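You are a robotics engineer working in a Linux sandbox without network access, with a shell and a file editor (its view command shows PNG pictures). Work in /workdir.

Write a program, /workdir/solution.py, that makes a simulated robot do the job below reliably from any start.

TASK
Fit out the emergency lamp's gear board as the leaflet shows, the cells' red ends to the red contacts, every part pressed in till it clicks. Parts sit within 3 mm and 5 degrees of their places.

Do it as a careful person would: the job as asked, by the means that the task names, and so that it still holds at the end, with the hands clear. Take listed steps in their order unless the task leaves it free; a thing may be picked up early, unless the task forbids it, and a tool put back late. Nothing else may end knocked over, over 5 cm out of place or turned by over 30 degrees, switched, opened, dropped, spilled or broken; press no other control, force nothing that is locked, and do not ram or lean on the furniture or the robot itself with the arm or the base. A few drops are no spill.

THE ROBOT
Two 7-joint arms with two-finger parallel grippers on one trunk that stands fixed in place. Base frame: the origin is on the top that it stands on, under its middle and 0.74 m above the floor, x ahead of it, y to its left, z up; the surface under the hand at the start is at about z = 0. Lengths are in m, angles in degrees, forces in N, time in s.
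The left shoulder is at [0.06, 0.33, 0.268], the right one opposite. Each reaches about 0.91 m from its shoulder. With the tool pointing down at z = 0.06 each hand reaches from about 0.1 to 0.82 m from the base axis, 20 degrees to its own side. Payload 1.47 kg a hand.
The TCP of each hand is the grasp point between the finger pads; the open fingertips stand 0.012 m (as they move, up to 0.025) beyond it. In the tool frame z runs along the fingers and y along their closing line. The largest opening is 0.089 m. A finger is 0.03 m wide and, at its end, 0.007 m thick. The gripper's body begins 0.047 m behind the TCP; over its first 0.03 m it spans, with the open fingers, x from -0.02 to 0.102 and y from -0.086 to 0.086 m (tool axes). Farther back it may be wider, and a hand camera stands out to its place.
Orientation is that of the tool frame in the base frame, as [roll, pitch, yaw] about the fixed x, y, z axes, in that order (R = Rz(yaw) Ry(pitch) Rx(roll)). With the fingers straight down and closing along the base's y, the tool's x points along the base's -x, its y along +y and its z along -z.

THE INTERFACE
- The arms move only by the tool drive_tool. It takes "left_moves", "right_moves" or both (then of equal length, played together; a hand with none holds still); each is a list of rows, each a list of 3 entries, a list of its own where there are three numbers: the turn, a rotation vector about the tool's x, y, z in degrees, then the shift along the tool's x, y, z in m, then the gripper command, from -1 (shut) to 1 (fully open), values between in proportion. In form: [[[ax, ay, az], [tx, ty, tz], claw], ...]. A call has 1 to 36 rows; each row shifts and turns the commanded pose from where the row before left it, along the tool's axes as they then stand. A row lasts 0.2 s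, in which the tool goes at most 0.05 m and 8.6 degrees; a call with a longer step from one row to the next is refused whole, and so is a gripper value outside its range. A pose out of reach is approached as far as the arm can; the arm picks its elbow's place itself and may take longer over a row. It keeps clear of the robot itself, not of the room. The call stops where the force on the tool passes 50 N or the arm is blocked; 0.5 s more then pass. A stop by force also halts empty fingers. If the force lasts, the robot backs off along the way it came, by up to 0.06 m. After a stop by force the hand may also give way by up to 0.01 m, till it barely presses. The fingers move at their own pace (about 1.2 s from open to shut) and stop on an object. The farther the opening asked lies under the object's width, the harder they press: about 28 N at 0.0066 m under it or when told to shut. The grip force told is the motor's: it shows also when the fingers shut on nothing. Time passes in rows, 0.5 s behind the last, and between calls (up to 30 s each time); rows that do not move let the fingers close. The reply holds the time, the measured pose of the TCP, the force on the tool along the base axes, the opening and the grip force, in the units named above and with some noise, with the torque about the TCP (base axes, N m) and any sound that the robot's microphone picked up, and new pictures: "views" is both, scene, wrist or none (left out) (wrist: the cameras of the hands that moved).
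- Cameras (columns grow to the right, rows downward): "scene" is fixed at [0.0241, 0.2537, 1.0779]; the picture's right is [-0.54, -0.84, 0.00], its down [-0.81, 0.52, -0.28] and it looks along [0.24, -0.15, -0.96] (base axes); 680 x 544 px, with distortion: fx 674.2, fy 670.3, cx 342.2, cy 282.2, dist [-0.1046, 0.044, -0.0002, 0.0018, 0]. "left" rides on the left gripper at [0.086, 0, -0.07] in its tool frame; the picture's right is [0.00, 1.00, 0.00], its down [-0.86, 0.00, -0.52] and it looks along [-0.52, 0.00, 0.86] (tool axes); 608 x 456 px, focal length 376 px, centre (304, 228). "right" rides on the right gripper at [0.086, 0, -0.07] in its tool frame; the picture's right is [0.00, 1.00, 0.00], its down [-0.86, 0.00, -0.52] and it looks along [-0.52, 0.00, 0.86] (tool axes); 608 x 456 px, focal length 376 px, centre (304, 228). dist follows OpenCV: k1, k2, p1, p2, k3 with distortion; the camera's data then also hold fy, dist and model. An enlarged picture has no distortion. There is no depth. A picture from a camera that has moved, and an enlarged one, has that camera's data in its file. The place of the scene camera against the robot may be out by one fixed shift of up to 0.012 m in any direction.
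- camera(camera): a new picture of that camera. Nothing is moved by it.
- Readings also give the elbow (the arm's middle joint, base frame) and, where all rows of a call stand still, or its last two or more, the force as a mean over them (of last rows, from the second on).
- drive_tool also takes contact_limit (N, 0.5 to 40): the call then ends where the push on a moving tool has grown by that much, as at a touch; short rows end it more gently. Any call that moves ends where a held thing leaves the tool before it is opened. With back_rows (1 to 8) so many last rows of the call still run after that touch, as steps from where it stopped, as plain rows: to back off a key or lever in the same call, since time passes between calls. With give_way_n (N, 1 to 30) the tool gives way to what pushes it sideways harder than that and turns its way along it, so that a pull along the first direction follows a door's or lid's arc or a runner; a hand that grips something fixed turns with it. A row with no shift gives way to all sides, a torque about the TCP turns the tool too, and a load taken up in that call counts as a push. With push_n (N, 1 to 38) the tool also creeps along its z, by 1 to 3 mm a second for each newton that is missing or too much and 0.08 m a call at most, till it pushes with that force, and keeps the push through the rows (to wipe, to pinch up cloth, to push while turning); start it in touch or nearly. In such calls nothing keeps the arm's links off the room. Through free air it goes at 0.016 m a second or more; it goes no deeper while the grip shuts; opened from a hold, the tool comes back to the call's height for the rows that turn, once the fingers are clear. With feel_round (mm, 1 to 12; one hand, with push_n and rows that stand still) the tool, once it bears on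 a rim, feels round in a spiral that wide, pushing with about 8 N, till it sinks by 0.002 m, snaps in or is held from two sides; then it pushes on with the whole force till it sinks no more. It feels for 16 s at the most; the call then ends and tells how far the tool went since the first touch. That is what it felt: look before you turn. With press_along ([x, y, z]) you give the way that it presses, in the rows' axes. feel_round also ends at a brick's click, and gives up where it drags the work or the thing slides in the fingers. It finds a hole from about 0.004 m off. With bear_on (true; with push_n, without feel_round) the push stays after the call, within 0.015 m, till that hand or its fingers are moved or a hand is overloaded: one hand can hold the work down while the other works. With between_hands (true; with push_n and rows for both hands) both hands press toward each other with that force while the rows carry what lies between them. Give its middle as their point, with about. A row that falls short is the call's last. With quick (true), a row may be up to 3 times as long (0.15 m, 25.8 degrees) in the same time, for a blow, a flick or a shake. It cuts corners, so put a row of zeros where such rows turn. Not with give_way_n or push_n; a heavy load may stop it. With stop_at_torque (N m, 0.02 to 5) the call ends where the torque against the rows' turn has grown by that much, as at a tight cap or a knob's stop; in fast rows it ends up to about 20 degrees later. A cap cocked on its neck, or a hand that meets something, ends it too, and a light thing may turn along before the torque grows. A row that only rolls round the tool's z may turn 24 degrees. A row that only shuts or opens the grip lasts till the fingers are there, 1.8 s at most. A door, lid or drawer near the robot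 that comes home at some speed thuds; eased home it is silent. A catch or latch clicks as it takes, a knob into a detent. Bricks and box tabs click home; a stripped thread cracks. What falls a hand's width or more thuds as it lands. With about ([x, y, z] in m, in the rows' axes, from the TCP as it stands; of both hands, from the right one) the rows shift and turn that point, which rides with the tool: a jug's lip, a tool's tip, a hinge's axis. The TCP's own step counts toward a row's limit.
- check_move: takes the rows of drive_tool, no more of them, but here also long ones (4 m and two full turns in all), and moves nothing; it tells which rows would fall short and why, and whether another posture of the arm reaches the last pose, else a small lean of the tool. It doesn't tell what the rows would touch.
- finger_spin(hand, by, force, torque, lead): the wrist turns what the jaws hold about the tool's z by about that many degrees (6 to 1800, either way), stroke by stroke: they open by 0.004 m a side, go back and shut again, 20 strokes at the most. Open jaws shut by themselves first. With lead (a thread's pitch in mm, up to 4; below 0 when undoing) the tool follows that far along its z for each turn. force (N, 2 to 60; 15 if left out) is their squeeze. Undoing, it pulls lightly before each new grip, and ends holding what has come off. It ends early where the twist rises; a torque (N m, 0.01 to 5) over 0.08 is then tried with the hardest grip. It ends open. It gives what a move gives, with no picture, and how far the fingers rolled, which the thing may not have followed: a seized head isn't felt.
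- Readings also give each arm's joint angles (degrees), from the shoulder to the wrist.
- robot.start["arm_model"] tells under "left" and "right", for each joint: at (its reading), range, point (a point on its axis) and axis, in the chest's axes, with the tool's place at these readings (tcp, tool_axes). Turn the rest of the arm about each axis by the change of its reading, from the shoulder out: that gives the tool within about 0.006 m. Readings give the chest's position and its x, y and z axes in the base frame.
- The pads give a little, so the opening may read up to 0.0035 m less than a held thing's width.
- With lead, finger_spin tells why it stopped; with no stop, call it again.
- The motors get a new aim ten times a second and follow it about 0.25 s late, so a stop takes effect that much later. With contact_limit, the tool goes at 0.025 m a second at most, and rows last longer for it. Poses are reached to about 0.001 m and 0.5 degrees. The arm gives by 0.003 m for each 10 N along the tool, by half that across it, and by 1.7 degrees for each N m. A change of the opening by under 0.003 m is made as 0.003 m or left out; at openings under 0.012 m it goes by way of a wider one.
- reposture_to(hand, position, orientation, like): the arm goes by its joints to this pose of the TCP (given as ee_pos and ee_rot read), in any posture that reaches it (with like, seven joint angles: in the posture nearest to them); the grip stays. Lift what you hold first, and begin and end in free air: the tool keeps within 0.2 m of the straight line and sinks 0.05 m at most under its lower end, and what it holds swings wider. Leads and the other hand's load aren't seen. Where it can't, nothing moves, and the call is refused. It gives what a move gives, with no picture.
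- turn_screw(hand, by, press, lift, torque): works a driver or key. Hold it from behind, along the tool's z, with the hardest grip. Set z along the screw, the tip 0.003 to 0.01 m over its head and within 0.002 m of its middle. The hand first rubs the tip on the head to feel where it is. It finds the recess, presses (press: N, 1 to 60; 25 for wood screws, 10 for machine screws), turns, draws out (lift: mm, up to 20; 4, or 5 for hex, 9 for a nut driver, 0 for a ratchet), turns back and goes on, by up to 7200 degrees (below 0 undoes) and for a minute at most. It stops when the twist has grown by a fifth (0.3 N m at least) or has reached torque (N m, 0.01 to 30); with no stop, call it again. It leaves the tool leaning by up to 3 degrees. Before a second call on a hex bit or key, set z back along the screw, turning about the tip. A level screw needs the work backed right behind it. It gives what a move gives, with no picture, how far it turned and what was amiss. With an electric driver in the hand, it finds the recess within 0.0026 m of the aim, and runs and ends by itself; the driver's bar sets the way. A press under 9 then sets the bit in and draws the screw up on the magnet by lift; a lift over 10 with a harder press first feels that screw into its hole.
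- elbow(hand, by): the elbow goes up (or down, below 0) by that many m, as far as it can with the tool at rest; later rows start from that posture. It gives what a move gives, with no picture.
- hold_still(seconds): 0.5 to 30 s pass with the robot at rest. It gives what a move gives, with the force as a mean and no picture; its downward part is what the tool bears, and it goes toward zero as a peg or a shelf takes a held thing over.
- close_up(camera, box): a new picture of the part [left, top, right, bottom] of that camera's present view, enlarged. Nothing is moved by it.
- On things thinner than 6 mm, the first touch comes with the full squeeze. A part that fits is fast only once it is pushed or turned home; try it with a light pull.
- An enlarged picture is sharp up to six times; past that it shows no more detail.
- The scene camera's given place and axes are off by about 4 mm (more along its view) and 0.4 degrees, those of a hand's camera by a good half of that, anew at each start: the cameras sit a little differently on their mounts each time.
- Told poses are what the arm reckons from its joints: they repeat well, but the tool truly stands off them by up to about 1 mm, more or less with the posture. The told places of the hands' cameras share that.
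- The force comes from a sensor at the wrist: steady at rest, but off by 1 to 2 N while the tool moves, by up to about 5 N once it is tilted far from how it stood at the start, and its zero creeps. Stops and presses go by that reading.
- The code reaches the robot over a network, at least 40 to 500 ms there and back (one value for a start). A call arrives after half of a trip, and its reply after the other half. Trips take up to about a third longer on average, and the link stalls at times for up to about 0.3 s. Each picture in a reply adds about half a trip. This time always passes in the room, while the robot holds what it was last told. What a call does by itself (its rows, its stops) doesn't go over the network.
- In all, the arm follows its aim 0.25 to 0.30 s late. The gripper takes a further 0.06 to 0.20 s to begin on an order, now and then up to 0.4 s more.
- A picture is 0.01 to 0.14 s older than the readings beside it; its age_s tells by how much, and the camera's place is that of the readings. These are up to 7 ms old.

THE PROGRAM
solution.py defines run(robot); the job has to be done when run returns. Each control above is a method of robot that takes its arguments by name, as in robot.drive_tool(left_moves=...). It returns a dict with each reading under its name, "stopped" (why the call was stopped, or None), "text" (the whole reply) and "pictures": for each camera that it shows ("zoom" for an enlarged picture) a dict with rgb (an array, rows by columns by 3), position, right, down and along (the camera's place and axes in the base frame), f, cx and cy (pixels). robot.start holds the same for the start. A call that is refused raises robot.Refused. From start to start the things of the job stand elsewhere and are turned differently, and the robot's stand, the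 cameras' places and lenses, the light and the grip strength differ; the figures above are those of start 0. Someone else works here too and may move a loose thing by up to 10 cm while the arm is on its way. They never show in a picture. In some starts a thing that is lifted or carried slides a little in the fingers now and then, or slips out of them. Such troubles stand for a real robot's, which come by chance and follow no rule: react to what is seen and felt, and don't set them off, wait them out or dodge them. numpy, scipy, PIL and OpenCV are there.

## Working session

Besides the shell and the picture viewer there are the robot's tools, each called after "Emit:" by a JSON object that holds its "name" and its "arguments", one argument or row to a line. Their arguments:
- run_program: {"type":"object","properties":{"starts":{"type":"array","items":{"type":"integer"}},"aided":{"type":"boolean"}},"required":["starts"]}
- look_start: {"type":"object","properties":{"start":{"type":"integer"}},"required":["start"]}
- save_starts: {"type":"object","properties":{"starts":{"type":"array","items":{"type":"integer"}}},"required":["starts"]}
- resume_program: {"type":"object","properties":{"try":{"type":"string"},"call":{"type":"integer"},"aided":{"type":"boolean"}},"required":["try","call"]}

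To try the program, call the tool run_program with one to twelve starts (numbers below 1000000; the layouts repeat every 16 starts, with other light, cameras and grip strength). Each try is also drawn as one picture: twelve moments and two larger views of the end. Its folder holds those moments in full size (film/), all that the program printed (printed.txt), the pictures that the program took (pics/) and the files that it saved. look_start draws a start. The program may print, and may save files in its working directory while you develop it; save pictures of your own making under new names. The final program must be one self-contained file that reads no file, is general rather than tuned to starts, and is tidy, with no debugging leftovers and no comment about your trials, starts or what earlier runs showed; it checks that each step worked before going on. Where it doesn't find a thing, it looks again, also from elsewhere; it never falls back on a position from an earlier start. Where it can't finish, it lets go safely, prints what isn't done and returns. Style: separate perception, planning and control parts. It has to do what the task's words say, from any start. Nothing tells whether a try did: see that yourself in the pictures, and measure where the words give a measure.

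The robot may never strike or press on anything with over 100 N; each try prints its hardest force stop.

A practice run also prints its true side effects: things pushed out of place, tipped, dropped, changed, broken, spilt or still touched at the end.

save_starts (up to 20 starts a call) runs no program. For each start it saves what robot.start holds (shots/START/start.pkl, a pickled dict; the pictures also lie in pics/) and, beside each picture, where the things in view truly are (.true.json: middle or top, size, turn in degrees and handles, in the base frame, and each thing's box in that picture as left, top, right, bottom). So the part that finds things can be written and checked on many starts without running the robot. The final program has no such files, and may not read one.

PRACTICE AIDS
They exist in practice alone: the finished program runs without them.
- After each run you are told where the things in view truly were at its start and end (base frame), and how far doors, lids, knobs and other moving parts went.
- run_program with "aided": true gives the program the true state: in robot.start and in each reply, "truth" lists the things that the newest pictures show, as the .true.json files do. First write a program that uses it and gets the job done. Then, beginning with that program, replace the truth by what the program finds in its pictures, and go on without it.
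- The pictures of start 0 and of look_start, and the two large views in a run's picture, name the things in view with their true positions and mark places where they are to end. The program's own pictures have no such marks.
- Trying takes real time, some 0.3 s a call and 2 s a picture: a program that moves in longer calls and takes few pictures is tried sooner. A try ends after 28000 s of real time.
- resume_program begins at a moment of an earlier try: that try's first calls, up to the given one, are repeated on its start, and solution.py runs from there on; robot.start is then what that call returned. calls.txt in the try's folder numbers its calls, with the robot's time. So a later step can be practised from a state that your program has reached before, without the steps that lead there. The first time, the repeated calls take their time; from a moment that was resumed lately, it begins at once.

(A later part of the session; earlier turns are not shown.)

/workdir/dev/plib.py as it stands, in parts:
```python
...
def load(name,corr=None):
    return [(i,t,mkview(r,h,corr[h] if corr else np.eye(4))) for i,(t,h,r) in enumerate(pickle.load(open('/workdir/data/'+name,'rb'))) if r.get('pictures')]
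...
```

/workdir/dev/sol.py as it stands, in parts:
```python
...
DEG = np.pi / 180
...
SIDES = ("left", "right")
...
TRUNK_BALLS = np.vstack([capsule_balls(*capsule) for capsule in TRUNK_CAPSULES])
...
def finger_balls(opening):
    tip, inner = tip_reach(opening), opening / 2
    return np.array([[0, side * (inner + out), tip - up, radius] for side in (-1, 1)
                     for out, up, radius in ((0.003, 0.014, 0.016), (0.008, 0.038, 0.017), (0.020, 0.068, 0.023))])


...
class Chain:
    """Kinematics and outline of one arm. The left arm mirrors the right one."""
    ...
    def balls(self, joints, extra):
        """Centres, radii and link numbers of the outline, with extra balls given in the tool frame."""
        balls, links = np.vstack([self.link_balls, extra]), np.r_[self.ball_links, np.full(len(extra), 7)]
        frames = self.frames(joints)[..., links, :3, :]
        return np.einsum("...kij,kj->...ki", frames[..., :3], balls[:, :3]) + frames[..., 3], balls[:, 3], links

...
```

```bash
cd /workdir; cat src/50_control* src/60_job*
```

```text
# =============================================================================
# Control: moving an arm, feeling, and taking pictures
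# =============================================================================

MOST_ROWS = 32


class Dropped(Setback):
    """A part has left the fingers."""

    def __init__(self, thing):
        super().__init__("it slipped out of the fingers")
        self.thing = thing


class Arm:
    """One arm with its gripper and camera. Its aim is the commanded pose, its pose the measured one."""

    def __init__(self, robot, side):
        self.robot, self.side, self.chain = robot, side, Chain(side, robot.start)
        self.mount, self.calibrated = CAMERA_MOUNT, False
        self.opening = FULL_OPENING
        self.load = None      # the part that it holds, in the tool frame
        self.at_work = True   # away from its parking place
        self.clicks = 0
        self._read(robot.start)
        self.aim = self.pose

    @property
    def held(self):
        return replace(self.load, pose=self.pose @ self.load.pose)

    def is_near(self, tool):
        """Whether the hand is so nearly over or under this pose that it can go straight there."""
        return norm((place_of(tool) - place_of(self.pose))[:2]) < 30 * MM and gap_between(tool, self.pose)[1] < 20 * DEG

    def height_over(self, tool):
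        return self.pose[2, 3] - tool[2, 3]

    def is_in(self, joints):
        return np.abs(joints - self.joints).max() < 25 * DEG

    def _read(self, reply):
        def reading(name):
            return np.array(reply[f"{self.side}_{name}"])

        self.pose = make_pose(Rotation.from_euler("xyz", reading("ee_rot"), degrees=True), reading("ee_pos"))
        self.joints, self.force = reading("joint angles") * DEG, reading("contact_force")
        self.width = float(reading("gripper_width"))
        self.clicks += "snap" in str(reply.get("heard"))

    def _command(self, control, **arguments):
        try:
            reply = control(**arguments)
        except self.robot.Refused as refusal:
            raise Setback(f"the {self.side} arm refused a move: {refusal}") from refusal
        self._read(reply)
        note("stopped", reply["stopped"][:150], self.width) if reply["stopped"] and "row's line" not in reply["stopped"] else None
        note("heard", reply["heard"]) if reply.get("heard") and reply["heard"] != "snap" else None
        if reply["stopped"]:
            self.aim = self.pose
        if self.load and self.width < 4 * MM:
            lost, self.load = self.held, None
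            raise Dropped(lost)
        return reply

    def _drive(self, poses, **options):
        claw = float(np.clip(2 * self.opening / FULL_OPENING - 1, -1, 1))
        steps = [pose_step(inverse(first) @ second) for first, second in zip([self.aim, *poses], poses)]
        self.aim = poses[-1]
        rows = [[(step[3:] / DEG).tolist(), step[:3].tolist(), claw] for step in steps]
        return self._command(self.robot.drive_tool, **{f"{self.side}_moves": rows}, **options)

    def _halted(self):
        """Raises the setback for a move that ended early; by then the fingers may be shutting on nothing."""
        self._drive([self.aim] * 3)
        raise Setback(f"the {self.side} arm was stopped on its way")

    def travel(self, route):
        """Goes through the postures in hops so short that the arm keeps to the planned way."""
        for start, end in zip([self.joints, *route], route):
            hops = int(np.ceil(max(np.abs((end - start) / DEG / ([45] * 6 + [120])).max(), 1)))
            for joints in np.linspace(start, end, hops + 1)[1:]:
                target = self.chain.tool(joints)
                angles = Rotation.from_matrix(target[:3, :3]).as_euler("xyz", degrees=True)
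                if self._command(self.robot.reposture_to, hand=self.side, position=place_of(target).tolist(),
                                 orientation=angles.tolist(), like=(joints / DEG).tolist())["stopped"]:
                    self._halted()
                self.aim = target

    def move(self, target, stride=20 * MM, contact=None):
        """Goes straight to a pose; tells whether it got there without meeting a push of so many newtons."""
        start = self.aim
        line = pose_step(inverse(start) @ target)
        count = int(np.ceil(max(norm(line[:3]) / stride, norm(line[3:]) / (5 * DEG), 1)))
        poses = [start @ step_pose(line * (k + 1) / count) for k in range(count)]
        for first in range(0, count, MOST_ROWS):
            stopped = self._drive(poses[first:first + MOST_ROWS], **({"contact_limit": contact} if contact else {}))["stopped"]
            if stopped and "row's line" in stopped:
                share = place_of(inverse(start) @ self.pose) @ line[:3] / max(line[:3] @ line[:3], 1e-12)
                self.aim = start @ step_pose(line * np.clip(share, 0, 1))
                return False
            if stopped:
                self._halted()
        return True

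    def rise(self, above=0.0):
        """Goes straight up to carry height, or so much above it."""
        target = raised(at_carry_height(self.aim, self.width, self.load), above)
        if target[2, 3] > self.aim[2, 3] + 1 * MM:
            self.move(target)

    def set_opening(self, opening):
        if opening != self.opening:
            self.opening = opening
            self._drive([self.aim])

    def let_go(self):
        thing, self.load = self.held, None
        self.set_opening(self.width + RELEASE_GAP)
        return thing

    def press(self, most_force, most_travel):
        """From a touch, pushes down step by step till a click, the force or the travel ends it.

        The arm yields toward its shoulder as it pushes, so the aim leans that way to keep the push straight.
        """
        self._drive([self.aim] * 2)
        clicks, top, rest_force = self.clicks, self.pose[2, 3], self.force
        inward = unit((self.chain.shoulder - place_of(self.aim)) * [1, 1, 0])
        push = np.zeros(3)
        while self.clicks == clicks and push[2] < most_force and top - self.pose[2, 3] < most_travel:
            step = 1.2 * MM * inward * (push[2] > 2) + push * [1, 1, 0] / 5000 - [0, 0, 3 * MM]
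            if self._drive([shift(*step) @ self.aim] * 3)["stopped"] or self.pose[2, 3] - self.aim[2, 3] > 35 * MM:
                break
            push = self.force - rest_force
        note("press", round(1000 * (top - self.pose[2, 3]), 1), push.round(1), self.clicks - clicks)
        self.relax()

    def wiggle(self):
        """From a touch, circles a little under a light push, so that the held part slips off an edge."""
        shares = np.arange(1, 21) / 20
        angles, radii = 5 * np.pi * shares, (0.5 + 1.1 * shares) * MM
        self._drive(list(shift(radii * np.cos(angles), radii * np.sin(angles), -(1.5 + 2.5 * shares) * MM) @ self.aim))
        self.relax()

    def relax(self):
        """Takes the push off by aiming where the tool is."""
        self.move(shift(*(place_of(self.pose) - place_of(self.aim))) @ self.aim)

    def feel_in(self):
        """Feels round with the held part till it sinks into its seat."""
        self._drive([self.aim] * 3, push_n=12, feel_round=3)
        self.aim = self.pose

    def _view(self, picture):
        view = View(picture, place_of(self.pose), self.mount)
        margin = int((1 if self.calibrated else 3) * MM * view.focal / 0.11)
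        view.free &= ~view.outline(finger_solids(self.width), view.tool, margin)
        return view

    def first_view(self):
        return self._view(self.robot.start["pictures"][self.side])

    def look(self):
        picture = self._drive([self.aim], views="wrist")["pictures"][self.side]
        return self._view(picture)

    def look_closely(self, points):
        """An enlarged view of the part of the picture that has these points in it."""
        whole = self.robot.start["pictures"][self.side]
        size = np.array(whole["rgb"].shape[1::-1])
        local = apply(inverse(self.pose @ self.mount), points)
        pixels = [whole["cx"], whole["cy"]] + whole["f"] * local[:, :2] / np.maximum(local[:, 2:], 0.02)
        half = size / 2 * np.clip(((np.ptp(pixels, axis=0) + 50) / size).max(), 0.25, 1)
        middle = np.clip((pixels.min(0) + pixels.max(0)) / 2, half, size - half)
        box = np.r_[middle - half, middle + half].astype(int).tolist()
        return self._view(self.robot.close_up(camera=self.side, box=box)["pictures"]["zoom"])


# =============================================================================
# The job
# =============================================================================

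TRIES_PER_STEP = 12
VIEWS_PER_SEARCH = 24
HOVER = 6 * MM  # over the height at which a part may first meet the board
FIRM_PUSH, GENTLE_PUSH = 40, 12  # newtons


class Job:
    """Works through the leaflet's steps, trying a step afresh whenever something goes wrong in it."""

    def __init__(self, robot):
        self.arms = [Arm(robot, side) for side in SIDES]
        self.bench = Bench()
        self.planner = Planner(self.bench, self.arms, robot.start["pictures"]["scene"]["position"])
        self.active = self.arms[0]  # the arm that moved last
        self.in_seat = False        # the present step's part lies in its seat
        self.may_detour = True      # it has not been set down for a better grasp yet
        self.clicks_before = 0
        self.silent_presses = 0

    @property
    def clicked(self):
        return sum(arm.clicks for arm in self.arms) > self.clicks_before

    def run(self):
        for arm in self.arms:
            self.bench.take_in(arm.first_view(), self.planner.robot_balls(arm))
        for number, seat in enumerate(SEATS, 1):
            if not self.do_step(seat):
                print("Not done:", ", ".join(left.kind.name for left in SEATS[number - 1:]))
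                break
            print(f"{number}. The {seat.kind.name} is home.")
        self.withdraw()

    def withdraw(self):
        """Sets down what is still held and takes the hands away."""
        for _ in range(3):
            try:
                self.free_hands()
                self.park(self.active)
                return
            except Setback as setback:
                print(f"Setback in withdrawing: {setback}.")

    def do_step(self, seat):
        self.in_seat, self.may_detour, self.silent_presses = False, True, 0
        self.clicks_before = sum(arm.clicks for arm in self.arms)
        for _ in range(TRIES_PER_STEP):
            try:
                self.free_hands()
                self.find_board()
                if not self.in_seat:
                    self.bring(seat)
                if self.in_seat:
                    self.press_home(seat)
                    self.bench.note_step_done()
                    return True
            except Setback as setback:
                print(f"Setback with the {seat.kind.name}: {setback}.")
                note("at")
                if isinstance(setback, Dropped):
                    self.bench.give_up(setback.thing)
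        return False

    # ----- getting about and looking -----

    def park(self, arm):
        if arm.at_work:
            arm.rise()
            arm.travel(self.planner.route(arm, self.planner.parked[arm]))
            arm.at_work = False

    def go(self, arm, joints):
        self.park(self.planner.other(arm))
        self.active, arm.at_work = arm, True
        arm.rise()
        if joint_travel(arm.joints, joints) > 0.5 * DEG:
            arm.travel(self.planner.route(arm, joints))

    def look(self, arm, busy_with=()):
        view = arm.look()
        self.bench.take_in(view, self.planner.robot_balls(arm), busy_with)
        return view

    def search(self, found, interest=1.0):
        """Looks where the bench has been seen least, till something is found. Tells whether it was."""
        for _ in range(VIEWS_PER_SEARCH):
            choice = not found() and self.planner.search_view(self.bench.worth_searching() * interest)
            if not choice:
                break
            arm, joints = choice
            self.go(arm, joints)
            arm.set_opening(FULL_OPENING)
            self.look(arm)
            note("search", arm.side, [(t.kind.name[:4], round(float(t.trust), 1)) for t in self.bench.loose if t.kind is SEATS[self.bench.steps_done].kind])
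        return bool(found())

    def find_board(self):
        if not self.bench.leaflet_seen and self.bench.steps_done == 0:
            self.search(lambda: self.bench.leaflet_seen, nearness([0.45, 0, 0], [0.1, 0.35, 1]))
        if not self.search(lambda: self.bench.board, nearness([0.28, 0, 0], 0.25)):
            raise Setback("the board is nowhere to be seen")

    def calibrate(self, arm):
        """Finds how the arm's camera truly sits, by looking at the board from three sides."""
        views = []
        for joints in self.planner.views_round(arm, self.bench.board.place, 0.26):
            self.go(arm, joints)
            arm.set_opening(FULL_OPENING)
            before = self.bench.board
            views.append(self.look(arm))
            if not self.bench.board or norm(self.bench.board.place - before.place) > 12 * MM:
                raise Setback("the board has moved")
        if len(views) == 3:
            arm.mount = calibrated_mount(views, self.bench.board)
            note("mount", diff(CAMERA_MOUNT, arm.mount))
        arm.calibrated = True

    # ----- fetching a part -----

    def bring(self, seat):
        """Takes a part to its seat, or to where it can be grasped better."""
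        transfer = self.line_up(seat)
        if self.bench.lies_in(seat, transfer.grasp.thing):
            self.bench.loose.remove(transfer.grasp.thing)
            self.in_seat = True
            return
        self.pick_up(transfer)
        self.go(transfer.arm, transfer.over_goal)
        if transfer.to_seat:
            self.put_in(transfer.arm, seat)
        else:
            self.set_down(transfer.arm, transfer.goal)
            self.may_detour = False

    def line_up(self, seat):
        """Goes over a part and plans anew by what shows there, till a hand is over its grasp."""
        earlier = list(self.bench.loose)
        for _ in range(6):
            if not self.search(lambda: self.bench.parts(seat.kind) and self.bench.board):
                self.bench.astray.add(seat.kind)
                raise Setback("it is nowhere to be seen")
            transfer = TransferSearch(self.planner, seat).best(self.may_detour)
            if not transfer:
                for thing in self.bench.parts(seat.kind):
                    self.bench.give_up(thing)
                raise Setback("no grasp reaches it")
            arm, thing = transfer.arm, transfer.grasp.thing
            if thing not in earlier and arm.is_near(transfer.grasp.pose) and arm.is_in(transfer.over_part):
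                return transfer
            note("plan", arm.side, (thing.place / MM).round(), (transfer.over_part / DEG).round(), round(transfer.cost, 1))
            if not arm.calibrated:
                self.calibrate(arm)
            self.go(arm, transfer.over_part)
            arm.set_opening(transfer.opening)
            earlier = list(self.bench.loose)
            self.look(arm)
            if thing in self.bench.loose:
                note("not there")
                self.bench.give_up(thing)
        raise Setback("it can't be made out")

    def pick_up(self, transfer):
        arm, grasp, thing = transfer.arm, transfer.grasp, transfer.grasp.thing
        note("pick", arm.side, (thing.place / MM).round(1), round(heading_of(thing.pose) / DEG), round(tilt_of(thing.pose) / DEG), round(thing.trust, 2), "lean", round(grasp.lean / DEG), "cost", round(transfer.cost, 1), transfer.to_seat)
        arm.move(at_carry_height(grasp.pose, transfer.opening))
        arm.set_opening(transfer.opening)
        self.planner.failed_grasps.append(grasp.pose)
        if not arm.move(grasp.pose, stride=5 * MM, contact=5) and arm.height_over(grasp.pose) > 2.5 * MM:
            raise Setback("the fingers met something on their way down")
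        view = arm.look_closely(apply(thing.pose, thing.kind.shape.corners))
        seen = part_in(view, thing, self.bench.things_besides(thing))
        if seen.trust < 0.45 or (np.abs((seen.place - thing.place) @ arm.pose[:3, :3]) > np.array([6, 3, 4]) * MM).any():
            raise Setback("it is not between the fingers")
        arm.set_opening(SHUT)
        if not -4 * MM < arm.width - grasp.width < 1.5 * MM:
            width = arm.width
            arm.set_opening(transfer.opening)
            raise Setback(f"the fingers closed to {width / MM:.1f} mm, not to {grasp.width / MM:.1f} mm")
        self.planner.failed_grasps.pop()
        self.bench.loose.remove(thing)
        arm.load = replace(seen, pose=between_pads(inverse(arm.pose) @ seen.pose, inverse(grasp.hold)))
        arm.rise()

    def set_down(self, arm, goal):
        arm.move(goal @ inverse(arm.load.pose), stride=3 * MM, contact=3)
        self.bench.give_up(arm.let_go())
        arm.set_opening(min(arm.width + 10 * MM, FULL_OPENING))
        arm.rise()
        self.look(arm)

    def free_hands(self):
        """Sets a part that is still in the fingers down on bare table."""
        arm = self.active
        if arm.load:
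            goal, joints = self.planner.resting_place(arm)
            self.go(arm, joints)
            self.set_down(arm, goal)

    # ----- putting it in -----

    def tool_at_seat(self, arm, seat):
        return upright_over(self.bench.board.pose @ seat.pose, arm.held) @ inverse(arm.load.pose)

    def put_in(self, arm, seat):
        """Lowers the held part till its seat guides it, and lets go of it there.

        Where it catches, the seat's lead-in has pushed it the right way, so the next attempt aims that way.
        """
        kind, nudge = seat.kind, np.zeros(3)
        for attempt in range(5):
            self.hold_over(arm, seat)
            target = self.sight_seat(arm, seat)
            aim = shift(*nudge) @ target
            arm.move(raised(aim, kind.lead_in + HOVER / 2), contact=6)
            arm.move(raised(aim, kind.let_go_at), stride=2 * MM, contact=4)
            note("touch", diff(target, arm.pose), arm.force)
            if kind.guided_from < arm.height_over(target) < kind.lead_in + 1.5 * MM:
                arm.wiggle()
                note("wiggled", diff(target, arm.pose), arm.force)
            if kind.guided_from < arm.height_over(target) and attempt > 2:
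                arm.feel_in()
                note("felt", diff(target, arm.pose))
            if arm.height_over(target) <= kind.guided_from or self.clicked:
                arm.let_go()
                self.in_seat = True
                return
            nudge = np.clip(place_of(arm.pose) - place_of(target), -2 * MM, 2 * MM) * [1, 1, 0]
            arm.rise()
        raise Setback("it doesn't go into its seat")

    def hold_over(self, arm, seat):
        """Brings the held part over its seat, by what a view of both shows."""
        for _ in range(3):
            arm.load = load_in(self.look(arm, [arm.held]), arm.load)
            if not self.bench.board:
                raise Setback("the board has moved")
            target = raised(self.tool_at_seat(arm, seat), seat.kind.let_go_at)
            joints = self.planner.posture_over(arm, target)
            if arm.is_near(target) and arm.is_in(joints):
                break
            self.go(arm, joints)
        arm.move(at_carry_height(target, arm.width, arm.load))

    def sight_seat(self, arm, seat):
        """Takes a close view of the held part from just over its seat. Gives the tool's pose that has it home."""
        corners = seat.kind.shape.corners
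        arm.move(raised(self.tool_at_seat(arm, seat), seat.kind.lead_in + HOVER), stride=5 * MM, contact=4)
        surroundings = apply(self.bench.board.pose @ seat.pose, corners + np.sign(corners) * [12 * MM, 12 * MM, 0])
        view = arm.look_closely(np.r_[apply(arm.held.pose, corners), surroundings])
        arm.load = load_in(view, arm.load)
        board = fit([view], self.bench.board, leeway(1, 0.3, 0.15, 0.3), 2 * MM, [arm.held])
        note("board", round(board.trust, 2), diff(self.bench.board.pose, board.pose))
        if board.trust < 0.5:
            self.bench.lose_board()
            raise Setback("the board has moved")
        self.bench.board = board
        return self.tool_at_seat(arm, seat)

    def press_home(self, seat):
        """Presses the part with the shut fingertips till it clicks, and checks where it sits."""
        def seated():
            return Thing(seat.kind, self.bench.board.pose @ seat.pose)

        top = apply(seated().pose, [0, 0, seat.kind.shape.size[2] / 2])
        arm, tool, joints = self.planner.press_posture(self.active, top)
        self.go(arm, joints)
        arm.set_opening(SHUT)
        before = seated()
        self.look(arm, [before])
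        if not self.bench.board or gap_between(seated().pose, before.pose)[0] > 12 * MM:
            raise Setback("the board has moved")
        tool = shift(*(seated().place - before.place)) @ tool
        arm.move(raised(tool, 14 * MM))
        arm.move(raised(tool, -3 * MM), stride=4 * MM, contact=3)
        height = arm.height_over(tool)
        note("top", round(height / MM, 1))
        if -2 * MM < height < seat.kind.guided_from + 2 * MM:
            arm.press(GENTLE_PUSH if self.clicked else FIRM_PUSH, height + 4 * MM)
        arm.rise(10 * MM)
        view = self.look(arm, [seated()])
        if not self.bench.board:
            raise Setback("the board has moved")
        seen = fit([view], seated(), leeway(1, 0.5, 1, 2), 2 * MM, [self.bench.board])
        note("check", round(seen.trust, 2), diff(seated().pose, seen.pose), self.clicked)
        self.silent_presses += not self.clicked
        in_place = seen.trust > 0.5 and norm(seen.place - seated().place) < 2 * MM
        if not self.clicked and not in_place:
            self.in_seat = False
            self.bench.give_up(seen)
            raise Setback("it is not in its seat")
        if not self.clicked and self.silent_presses < 3:
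            raise Setback("it has not clicked")


def run(robot):
    Job(robot).run()
```

```bash
cd /workdir/dev; ls . data | head -120; cat guard.py; cat calls.py; cat rec.py; cat rp.py
```

```text
.:
__pycache__
a.py
arm_ov.py
boardfit.py
cal_board.py
cal_parts.py
cal_parts2.py
calib.py
calls.py
cols.py
ed.py
fit0.py
grab.py
guard.py
he.py
mont.py
ortho.py
plib.py
rec.py
rect.py
rp.py
show.py
sol.py
t1.py
t10.py
t11.py
t12.py
t13.py
t14.py
t15.py
t16.py
t2.py
t3.py
t4.py
t5.py
t6.py
t7.py
t8.py
t9.py
truths.py
v010907.py
v013144.py
v021343.py
vlib.py
xlib.py
import rec,glob,pickle,sys,numpy as np,re
from sol import *
import sol
np.set_printoptions(suppress=True,linewidth=220)
ok=[];bad=[]
for d in sorted(glob.glob('/workdir/runs/*')):
    f=glob.glob(d+'/**/rec.pkl',recursive=True)
    if not f: continue
    try: log=pickle.load(open(f[0],'rb'))
    except Exception as e: continue
    if 'arm_model' not in log[0][2]: continue
    start=log[0][2]; last=start
    for i,(fn,k,r) in enumerate(log):
        side=k.get('hand') or ('left' if 'left_moves' in k else 'right' if 'right_moves' in k else None)
        if not side: continue
        o='left' if side=='right' else 'right'
        if isinstance(r,str):
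            if fn=='reposture_to' and 'like' in k: bad.append((d[14:],i,side,np.array(k['like'],float),np.array(last[o+'_joint angles']),'refused '+r[:40],np.array(last[side+'_joint angles'])))
            continue
        if side+'_joint angles' not in r: continue
        last=r
        m=re.search(r'out of reach.*',r['text'])
        (bad if m else ok).append((d[14:],i,side,np.array(r[side+'_joint angles']),np.array(r[o+'_joint angles']),m.group(0)[50:] if m else fn,r[side+'_gripper_width']))
pickle.dump((ok,bad,start),open('/workdir/data/guard.pkl','wb'))
print(len(ok))
seen=set()
for b in bad:
    key=(b[0],tuple(b[3].round(0)))
    if key in seen: continue
    seen.add(key); ch=Chain(b[2],start); print(b[0],b[1],b[2],b[3].round(0),(ch.tool(b[3]*DEG)[:3,3]*1000).round(),b[5][:110],b[6].round() if 'refused' in b[5] else '')
import rec,sys,numpy as np
np.set_printoptions(suppress=True,linewidth=200)
n=sys.argv[1]; a,b=int(sys.argv[2]),int(sys.argv[3]); name=sys.argv[4] if len(sys.argv)>4 else None
log=rec.getlog(n)
for i in range(a,min(b+1,len(log))):
    f,k,r=log[i]
    side=k.get('hand') or k.get('camera') or ('left' if 'left_moves' in k else 'right')
    rows=k.get(side+'_moves'); d=f"{len(rows)} rows {(np.sum([x[1] for x in rows],0)*1000).round(1)} claw {rows[0][2]:.2f} {({a:b for a,b in k.items() if 'moves' not in a}) or ''}" if rows else str(np.round(k.get('like',[]),0))
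    if not isinstance(r,dict): print(i,f,side,d,np.round(k.get('position',0),3),'REFUSED',r); continue
    if side+'_ee_pos' not in r: print(i,f,k); continue
    extra=r['text'].split('time_s')[0].strip().replace('\n',' | ')
    T=[(t['centre'],t['yaw'],t['tilt']) for t in r.get('truth') or [] if name and name in t['name']]
    print(i,f[:5],side[0],d,'t',r['time_s'],(np.array(r[side+'_ee_pos'])*1000).round(1),'w',r[side+'_gripper_width'],'gf',r[side+'_gripper_force'],'F',r[side+'_contact_force'],r.get('heard') or '',extra[:170],T or '')
import pickle,copy,time,glob,cv2,numpy as np
def strip(r):
    r=dict(r); r['pictures']={k:{a:b for a,b in p.items() if a!='rgb'} for k,p in (r.get('pictures') or {}).items()}; return r
class Rec:
    def __init__(s,robot): s.r=robot; s.start=robot.start; s.Refused=robot.Refused; s.log=[('start',{},strip(robot.start))]
    def __getattr__(s,name):
        f=getattr(s.r,name)
        def call(**k):
            t0=time.time()
            try: r=f(**k)
            except s.Refused as e: s.log.append((name,k,str(e))); raise
            s.log.append((name,k,dict(strip(r),wall=time.time()-t0))); return r
        return call
def run(robot,sol):
    R=Rec(robot); sol.NOTE=R; t0=time.time(); c0=time.process_time()
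    try: sol.run(R)
    finally:
        pickle.dump(R.log,open('rec.pkl','wb')); print('real',round(time.time()-t0),'cpu',round(time.process_time()-c0))
def folder(n):
    n=str(n).split('.'); return glob.glob(f'/workdir/runs/{int(n[0]):03d}_start'+(n[1] if len(n)>1 else '*'))[0]
def picfile(n,i,log,k):
    if i==0: return f'{folder(n)}/pics/000_{k}.png'
    files=sorted(glob.glob(folder(n)+'/pics/*.png'),key=lambda f:int(f.split('/')[-1].split('_')[0]))[3:]
    return files[sum(len(e[2]['pictures']) for e in log[1:i] if isinstance(e[2],dict))]
def reply(n,i,log):
    r=copy.deepcopy(log[i][2])
    for k,p in r['pictures'].items(): p['rgb']=cv2.imread(picfile(n,i,log,k))[:,:,::-1].copy()
    return r
def getlog(n): return pickle.load(open(glob.glob(folder(n)+'/**/rec.pkl',recursive=True)[0],'rb'))
class End(BaseException): pass
class Replay:
    class Refused(Exception): pass
    def __init__(s,n,stop=10**9): s.n=n; s.all=getlog(n); s.log=s.all[:1]; s.start=reply(n,0,s.all); s.stop=stop
    def __getattr__(s,name):
        def call(**k):
            i=len(s.log)
            if i>=min(s.stop,len(s.all)) or s.all[i][0]!=name: raise End((i,name))
            s.log.append(s.all[i])
            if isinstance(s.all[i][2],str): raise s.Refused(s.all[i][2])
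            return reply(s.n,i,s.all)
        return call
"""replay helpers: rp.views(run, calls) re-runs the recorded version and keeps each fit's (call, view, before, after, others)"""
import sys,io,importlib,rec,pickle,cv2,numpy as np
sys.path.insert(0,'/workdir/dev')
def replay(n,stop=10**9,hook=None,quiet=True,module=None):
    sol=importlib.import_module(module or open(rec.folder(n)+'/printed.txt').readline().split()[1])
    R=rec.Replay(n,stop); sol.NOTE=R; job=sol.Job(R); fits=[]
    old=sol.fit
    def fit(views,thing,lee,reach,others=(),**k):
        r=old(views,thing,lee,reach,others,**k); fits.append((len(R.log)-1,views[-1],thing,r,list(others))); del fits[:-400]; return r
    sol.fit=fit
    if hook: hook(sol,job,R)
    if quiet: sys.stdout=io.StringIO()
    try: job.run()
    except rec.End as e: pass
    sys.stdout=sys.__stdout__; sol.fit=old
    return sol,job,fits
def draw(sol,v,things,sc=1.5,others=()):
    im=v.image[:,:,::-1].clip(0,255).astype(np.uint8).copy(); im[~v.free]=im[~v.free]//2+np.uint8([40,0,40])
    im=cv2.resize(im,None,fx=sc,fy=sc,interpolation=cv2.INTER_CUBIC)
    for t in things:
        idx=sol.visible_edges(v,t.kind.shape,t.pose,[o for o in list(others)+list(things) if o is not t])
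        if len(idx):
            m,d,_=sol.edge_misfit(v,t.kind.shape,t.pose,idx,0.001)
            for u,ok in zip((v.project(sol.apply(t.pose,t.kind.shape.edges[idx,0]))+0.5)*sc-0.5,abs(m)<3*d):
                cv2.circle(im,(int(u[0]*16),int(u[1]*16)),20,(0,255,255) if ok else (255,0,255),-1,cv2.LINE_AA,4)
        u=v.project(t.place)*sc
        cv2.putText(im,f'{t.kind.name[:8]} {t.trust:.2f}',(int(u[0])+10,int(u[1])-10),0,0.5,(255,255,255),1)
    return im
def sheet(ims,cols,name='a'):
    ims=list(ims)
    while len(ims)%cols: ims.append(ims[0]*0)
    cv2.imwrite(f'/workdir/pics/{name}.png',np.vstack([np.hstack(ims[i:i+cols]) for i in range(0,len(ims),cols)]))ls: cannot access 'data': No such file or directory
```

```bash
cd /workdir/dev; python guard.py; python - <<'E'
import pickle
ok,bad,start=pickle.load(open('/workdir/data/guard.pkl','rb'))
print(start['arm_model']); print(start.keys())
E
python calls.py 23.3 40 70
```

```text
3513
023_start3 100 right [66. 56. 14. 62.  6. 86. 37.] [155. 247.  58.] w 9 (row 9: the arm would meet the robot's body; short by 0.005 m and 0.0 degrees) 
023_start3 105 right [65. 52. 15. 63.  7. 90. 38.] [151. 244.  97.] refused it found no way there; nothing moved [65. 52. 15. 58.  7. 94. 39.]
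023_start4 201 right [ -18.  -72.   -8.  163.   11.   95. -110.] [ 200. -326.  233.] refused it found no way there; nothing moved [ -22.  -38.  -34.  143.   -7.   86. -136.]
023_start4 244 right [ 83. -66. -51. 176. -33.  94.  32.] [ 111. -286.   93.] refused it found no way there; nothing moved [ 61. -32. -21. 147.  -4.  78. -33.]
023_start7 63 right [66. 51. 14. 71.  5. 84. 30.] [152. 217.  53.] w 11 (row 11: the arm would meet the robot's body; short by 0.005 m and 0.0 degrees) 
023_start7 71 right [67. 42. 12. 87.  0. 64. 32.] [164. 228.  43.] w 12 (row 12: the arm would meet the robot's body; short by 0.005 m and 0.0 degrees) 
023_start7 79 right [67. 42. 13. 86.  0. 66. 33.] [161. 232.  53.] w 10 (row 10: the arm would meet the robot's body; short by 0.004 m and 0.0 degrees) 
023_start7 87 right [65. 52. 15. 70.  4. 85. 32.] [148. 221.  59.] w 9 (row 9: the arm would meet the robot's body; short by 0.004 m and 0.0 degrees) 
023_start7 95 right [67. 43. 13. 85. -1. 66. 33.] [163. 236.  53.] w 10 (row 10: the arm would meet the robot's body; short by 0.003 m and 0.0 degrees) 
023_start7 104 right [  64.   42.   17.   86.   -3.   66. -145.] [159. 232.  53.] w 10 (row 10: the arm would meet the robot's body; short by 0.005 m and 0.0 degrees) 
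023_start7 112 right [  63.   44.   18.   84.   -4.   67. -145.] [164. 237.  52.] w 10 (row 10: the arm would meet the robot's body; short by 0.004 m and 0.0 degrees) 
023_start7 120 right [  62.   45.   20.   82.   -6.   68. -144.] [169. 241.  51.] w 10 (row 10: the arm would meet the robot's body; short by 0.005 m and 0.0 degrees) 
023_start7 129 right [68. 44. 11. 83.  1. 68. 32.] [167. 240.  52.] w 11 (row 11: the arm would meet the robot's body; short by 0.005 m and 0.0 degrees) 
{'left': {'at': [39.99, -9.04, -12.45, 122.41, -2.12, 66.39, -151.45], 'range': [[-175.0, 175.0], [-116.0, 118.0], [-175.0, 175.0], [-3.0, 181.0], [-175.0, 175.0], [-95.0, 178.0], [-175.0, 175.0]], 'point': [[0.06, 0.33, 0.0], [0.06, 0.33, 0.0], [0.0247, 0.3596, 0.2894], [0.0708, 0.3357, 0.2975], [0.3751, 0.1734, 0.2315], [0.3751, 0.1734, 0.2315], [0.442, 0.1371, 0.1345]], 'axis': [[0.0, 0.0, -1.0], [0.6426, 0.7662, 0.0], [0.1204, -0.101, -0.9876], [0.4645, 0.8849, -0.0339], [-0.8052, 0.4379, 0.3999], [0.4778, 0.8785, 0.0], [-0.0006, 0.0004, 1.0]], 'slides': [False, False, False, False, False, False, False], 'tcp': [0.4421, 0.137, -0.0153], 'tool_axes': [[-1.0, -0.0001, -0.0006], [-0.0001, 1.0, -0.0004], [0.0006, -0.0004, -1.0]]}, 'right': {'at': [91.76, -30.16, -81.68, 114.39, -31.29, 73.06, -158.58], 'range': [[-175.0, 175.0], [-116.0, 118.0], [-175.0, 175.0], [-3.0, 181.0], [-175.0, 175.0], [-95.0, 178.0], [-175.0, 175.0]], 'point': [[0.06, -0.33, 0.0], [0.06, -0.33, 0.0], [0.0645, -0.4771, 0.2534], [0.1162, -0.469, 0.2572], [0.454, -0.3799, 0.2209], [0.454, -0.3799, 0.2209], [0.5248, -0.3522, 0.124]], 'axis': [[0.0, 0.0, 1.0], [-0.9995, -0.0307, 0.0], [0.0154, -0.5021, 0.8647], [-0.1709, 0.8507, 0.4971], [0.8909, 0.3489, -0.2909], [-0.3647, 0.9311, 0.0001], [0.0005, 0.0003, -1.0]], 'slides':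 [False, False, False, False, False, False, False], 'tcp': [0.5249, -0.3521, -0.0258], 'tool_axes': [[-1.0, 0.0006, -0.0005], [0.0006, 1.0, 0.0003], [0.0005, 0.0003, -1.0]]}}
dict_keys(['stopped', 'text', 'time_s', 'left_ee_pos', 'left_ee_rot', 'left_contact_force', 'left_torque', 'left_gripper_width', 'left_gripper_force', 'left_joint angles', 'left_elbow', 'right_ee_pos', 'right_ee_rot', 'right_contact_force', 'right_torque', 'right_gripper_width', 'right_gripper_force', 'right_joint angles', 'right_elbow', 'chest position', 'chest axes', 'truth', 'pictures', 'arm_model'])
40 repos r [ 53.  -0.  -1. 137.  -0.  44.   6.] t 71.1 [317.   -4.8 117.5] w 0.0179 gf 27.8 F [-0.4, 0.2, -0.3]   
41 repos r [ 36. -23.  -3. 163.  -1.  41. -82.] t 73.6 [ 294.5 -173.6   93.7] w 0.0179 gf 27.8 F [0.1, 0.0, -0.4]   
42 drive r 1 rows [0. 0. 0.] claw -1.00 {'views': 'wrist'} t 74.4 [ 294.6 -173.4   93.7] w 0.0179 gf 27.9 F [0.0, -0.6, -0.2]   
43 drive r 1 rows [ 2.7 -1.1 -6.1] claw -1.00  t 75.4 [ 293.  -171.4  100.2] w 0.0179 gf 27.8 F [-0.5, -0.3, -0.6]   
44 drive r 7 rows [ 0.3  0.9 33.1] claw -1.00 {'contact_limit': 4} t 77.5 [ 292.9 -171.5   67. ] w 0.0179 gf 27.8 F [0.3, -0.1, -0.3]   
45 close_up {'camera': 'right', 'box': [86, 45, 516, 368]}
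46 drive r 1 rows [ 0.1 -0.   3. ] claw -1.00 {'contact_limit': 6} t 78.5 [ 292.3 -172.    63.8] w 0.0179 gf 27.8 F [-0.3, -0.4, -0.3]   
47 drive r 6 rows [ 0.1  0.3 11.5] claw -1.00 {'contact_limit': 4} t 80.3 [ 292.6 -171.5   53.2] w 0.0179 gf 27.3 F [-0.1, -0.4, 0.7]   
48 drive r 1 rows [-0.  0.  0.] claw -0.48  t 81.5 [ 292.9 -171.8   51.9] w 0.0228 gf 0.1 F [0.0, -0.3, -0.1]   
49 drive r 3 rows [ -0.4  -1.2 -41.6] claw -0.48  t 82.7 [ 292.3 -171.9   94.4] w 0.0228 gf 0.0 F [-0.2, -0.2, -0.3]   
50 repos r [ 38. -23.   0. 164.   0.  39. -77.] t 83.5 [ 282.8 -151.8   92.4] w 0.0228 gf 0.1 F [-0.1, -0.3, 0.0]   
51 drive r 1 rows [-0. -0.  0.] claw -1.00  t 85.0 [ 282.8 -151.9   92.3] w 0.0 gf 22.3 F [0.2, 0.0, -0.1]   
52 drive r 1 rows [-0. -0.  0.] claw -1.00 {'views': 'wrist'} t 85.7 [ 282.8 -151.9   92.3] w 0.0 gf 22.5 F [-0.1, -0.3, 0.0]   
53 drive r 2 rows [-0.1 -0.  20.7] claw -1.00  t 86.9 [ 282.2 -152.3   70.9] w 0.0 gf 22.1 F [-0.4, 0.0, -0.1]   
54 drive r 5 rows [-0.  0. 17.] claw -1.00 {'contact_limit': 3} t 88.3 [ 282.3 -152.3   63.2] w 0.0 gf 22.9 F [0.0, -0.2, 0.2]   
55 drive r 2 rows [0. 0. 0.] claw -1.00  t 89.3 [ 282.4 -152.2   63.4] w 0.0 gf 22.0 F [-0.1, 0.1, 0.3]   
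56 drive r 3 rows [0. 0. 3.] claw -1.00  t 90.5 [ 283.3 -151.7   62.6] w 0.0 gf 22.4 F [-0.4, -0.9, 4.6]   
57 drive r 3 rows [-0.4 -1.3  3. ] claw -1.00  t 91.7 [ 283.4 -151.7   61.7] w 0.0 gf 22.1 F [-0.2, -1.4, 9.6]   
58 drive r 3 rows [-0.5 -1.3  3. ] claw -1.00  t 92.9 [ 282.1 -152.4   58.2] w 0.0 gf 21.6 F [0.2, 0.1, 7.4]   
59 drive r 3 rows [-0.3 -1.1  3. ] claw -1.00  t 94.1 [ 281.9 -152.3   56.7] w 0.0 gf 21.7 F [0.1, -1.0, 10.7] snap  
60 drive r 1 rows [ 1.1  3.2 -5.5] claw -1.00  t 94.9 [ 281.8 -152.4   57. ] w 0.0 gf 22.3 F [-0.8, -0.5, 1.6]   
61 drive r 3 rows [  0.    0.  -45.6] claw -1.00  t 96.1 [ 281.9 -152.5  102.4] w 0.0 gf 22.2 F [-0.1, -0.2, -0.1]   
62 drive r 1 rows [0. 0. 0.] claw -1.00 {'views': 'wrist'} t 96.9 [ 282.  -152.5  102.2] w 0.0 gf 22.2 F [-0.1, -0.1, -0.2]   
63 repos r [  44.    4.    1.  129.   -0.   47. -103.] t 99.6 [383.1 -13.1 132.3] w 0.0 gf 22.1 F [0.2, 0.4, 0.2]   
64 repos r [  49.   33.    1.   94.   -1.   53. -128.] t 101.2 [445.3 129.9  91.7] w 0.0 gf 22.3 F [-0.2, -0.2, -0.2]   
65 drive r 1 rows [0. 0. 0.] claw -0.27  t 102.6 [445.2 129.4  93. ] w 0.0319 gf 0.1 F [0.0, -0.1, 0.1]   
66 drive r 1 rows [0. 0. 0.] claw -0.27 {'views': 'wrist'} t 103.4 [445.2 129.4  92.9] w 0.0319 gf 0.1 F [-0.2, -0.4, 0.0]   
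67 drive r 1 rows [-0.2 -0.1 -0.1] claw -0.27  t 105.2 [445.2 129.4  93. ] w 0.0319 gf 0.1 F [-0.1, -0.2, 0.0]   
68 drive r 13 rows [ 0.6  0.  62.2] claw -0.27 {'contact_limit': 5} t 108.4 [446.  128.8  30. ] w 0.0319 gf 0.0 F [-0.1, -0.1, -0.1]   
69 close_up {'camera': 'right', 'box': [122, 103, 478, 370]}
70 drive r 1 rows [-0.  0.  0.] claw -1.00  t 109.9 [446.  128.8  30.1] w 0.0179 gf 28.7 F [-0.2, 0.1, 0.2]   
```

```bash
cd /workdir/dev; cat > g2.py <<'E'
import pickle,numpy as np
from sol import *
np.set_printoptions(suppress=True,linewidth=220)
ok,bad,start=pickle.load(open('/workdir/data/guard.pkl','rb'))
ch={s:Chain(s,start) for s in SIDES}
def gaps(side,q,qo):
    o='left' if side=='right' else 'right'
    c,r,l=ch[side].balls(q*DEG,finger_balls(0.03)); co,ro,lo=ch[o].balls(qo*DEG,finger_balls(0.03))
    out={}
    for L in range(1,8):
        m=l==L
        out[f'{L}-trunk']=(cdist(c[m],TRUNK_BALLS[:,:3])-r[m,None]-TRUNK_BALLS[:,3]).min()
        for K in range(0,8):
            out[f'{L}-o{K}']=(cdist(c[m],co[lo==K])-r[m,None]-ro[lo==K]).min()
            if K<L-1: out[f'{L}-s{K}']=(cdist(c[m],c[l==K])-r[m,None]-r[l==K]).min()
    return out
G=[gaps(b[2],b[3],b[4]) for b in ok]
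keys=list(G[0]); A=np.array([[g[k] for k in keys] for g in G])*1000
print({k:int(v) for k,v in zip(keys,A.min(0)) if v<80})
seen=set()
for b in bad:
    key=(b[0],tuple(b[3].round(0)))
    if key in seen: continue
    seen.add(key); g=gaps(b[2],b[3],b[4])
    print(b[0],b[1],b[3].round(),{k:int(v*1000) for k,v in g.items() if v<0.09 and k[2]!='s' or v*1000<A.min(0)[keys.index(k)]+5},b[4].round())
E
python g2.py
```

```text
{'2-s0': 0, '3-trunk': 32, '4-trunk': 48, '4-o2': 54, '4-s2': 27, '5-s0': 65, '5-s1': 25, '5-o2': 54, '5-s2': 30, '5-s3': 65, '6-trunk': 76, '6-o0': 35, '6-s0': 67, '6-o1': 29, '6-s1': 33, '6-o2': 27, '6-s2': 40, '6-o7': 75, '7-trunk': 6, '7-o0': 26, '7-s0': 50, '7-o1': 30, '7-s1': 50, '7-o2': 20, '7-s2': 69, '7-s5': 75}
023_start3 100 [66. 56. 14. 62.  6. 86. 37.] {'2-s0': 0, '3-s1': 92, '6-o0': 72, '6-o1': 75, '6-o2': 75, '6-s4': 97, '7-o0': 29, '7-o1': 77, '7-o2': 77, '7-s5': 75} [ -9. -33.  -0.  94.  -0. 119. -10.]
023_start3 105 [65. 52. 15. 63.  7. 90. 38.] {'2-s0': 0, '3-s1': 92, '4-o7': 235, '6-o0': 72, '6-o1': 60, '6-o2': 60, '6-s4': 97, '7-o0': 27, '7-o1': 51, '7-o2': 50, '7-s5': 75} [ -9. -33.  -0.  94.  -0. 119. -10.]
023_start4 201 [ -18.  -72.   -8.  163.   11.   95. -110.] {'1-o0': 536, '1-o1': 501, '1-o2': 457, '2-s0': 0, '3-s1': 92, '6-s4': 97, '7-s0': 53, '7-s1': 30, '7-s2': 44, '7-s5': 75} [ -9. -33.  -0.  94.  -0. 119. -10.]
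023_start4 244 [ 83. -66. -51. 176. -33.  94.  32.] {'2-s0': 0, '3-s1': 92, '6-s0': 61, '6-s4': 97, '7-s0': -1, '7-s1': 49, '7-s5': 75} [ -9. -33.  -0.  94.  -0. 119. -10.]
023_start7 63 [66. 51. 14. 71.  5. 84. 30.] {'2-s0': 0, '3-s1': 92, '6-o0': 70, '6-o1': 72, '6-o2': 68, '6-s4': 97, '7-o0': 39, '7-o1': 78, '7-o2': 73, '7-s5': 75} [ -8. -33.  -1.  94.  -1. 119.  -9.]
023_start7 71 [67. 42. 12. 87.  0. 64. 32.] {'2-s0': 0, '3-s1': 92, '6-o0': 61, '6-o1': 51, '6-o2': 44, '6-s4': 97, '7-o0': 40, '7-o1': 74, '7-o2': 66, '7-s5': 75} [ -8. -33.  -1.  94.  -1. 119.  -9.]
023_start7 79 [67. 42. 13. 86.  0. 66. 33.] {'2-s0': 0, '3-s1': 92, '6-o0': 56, '6-o1': 45, '6-o2': 39, '6-s4': 97, '7-o0': 36, '7-o1': 64, '7-o2': 57, '7-s5': 75} [ -8. -33.  -1.  94.  -1. 119.  -9.]
023_start7 87 [65. 52. 15. 70.  4. 85. 32.] {'2-s0': 0, '3-s1': 92, '6-o0': 64, '6-o1': 64, '6-o2': 61, '6-s4': 97, '7-o0': 34, '7-o1': 71, '7-o2': 66, '7-s5': 75} [ -8. -33.  -1.  94.  -1. 119.  -9.]
023_start7 95 [67. 43. 13. 85. -1. 66. 33.] {'2-s0': 0, '3-s1': 92, '6-o0': 57, '6-o1': 48, '6-o2': 42, '6-s4': 97, '7-o0': 36, '7-o1': 65, '7-o2': 59, '7-s5': 75} [ -8. -33.  -1.  94.  -1. 119.  -9.]
023_start7 104 [  64.   42.   17.   86.   -3.   66. -145.] {'2-s0': 0, '3-s1': 92, '6-o0': 54, '6-o1': 43, '6-o2': 37, '6-s4': 97, '7-o0': 34, '7-o1': 62, '7-o2': 56, '7-s5': 75} [ -8. -33.  -1.  94.  -1. 119.  -9.]
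023_start7 112 [  63.   44.   18.   84.   -4.   67. -145.] {'2-s0': 0, '3-s1': 92, '6-o0': 57, '6-o1': 49, '6-o2': 44, '6-s4': 97, '7-o0': 35, '7-o1': 66, '7-o2': 61, '7-s5': 75} [ -8. -33.  -1.  94.  -1. 119.  -9.]
023_start7 120 [  62.   45.   20.   82.   -6.   68. -144.] {'2-s0': 0, '3-s1': 92, '6-o0': 60, '6-o1': 53, '6-o2': 49, '6-s4': 97, '7-o0': 37, '7-o1': 69, '7-o2': 65, '7-s5': 75} [ -8. -33.  -1.  94.  -1. 119.  -9.]
023_start7 129 [68. 44. 11. 83.  1. 68. 32.] {'2-s0': 0, '3-s1': 92, '6-o0': 58, '6-o1': 50, '6-o2': 46, '6-s4': 97, '7-o0': 36, '7-o1': 67, '7-o2': 63, '7-s5': 75} [ -8. -33.  -1.  94.  -1. 119.  -9.]
```

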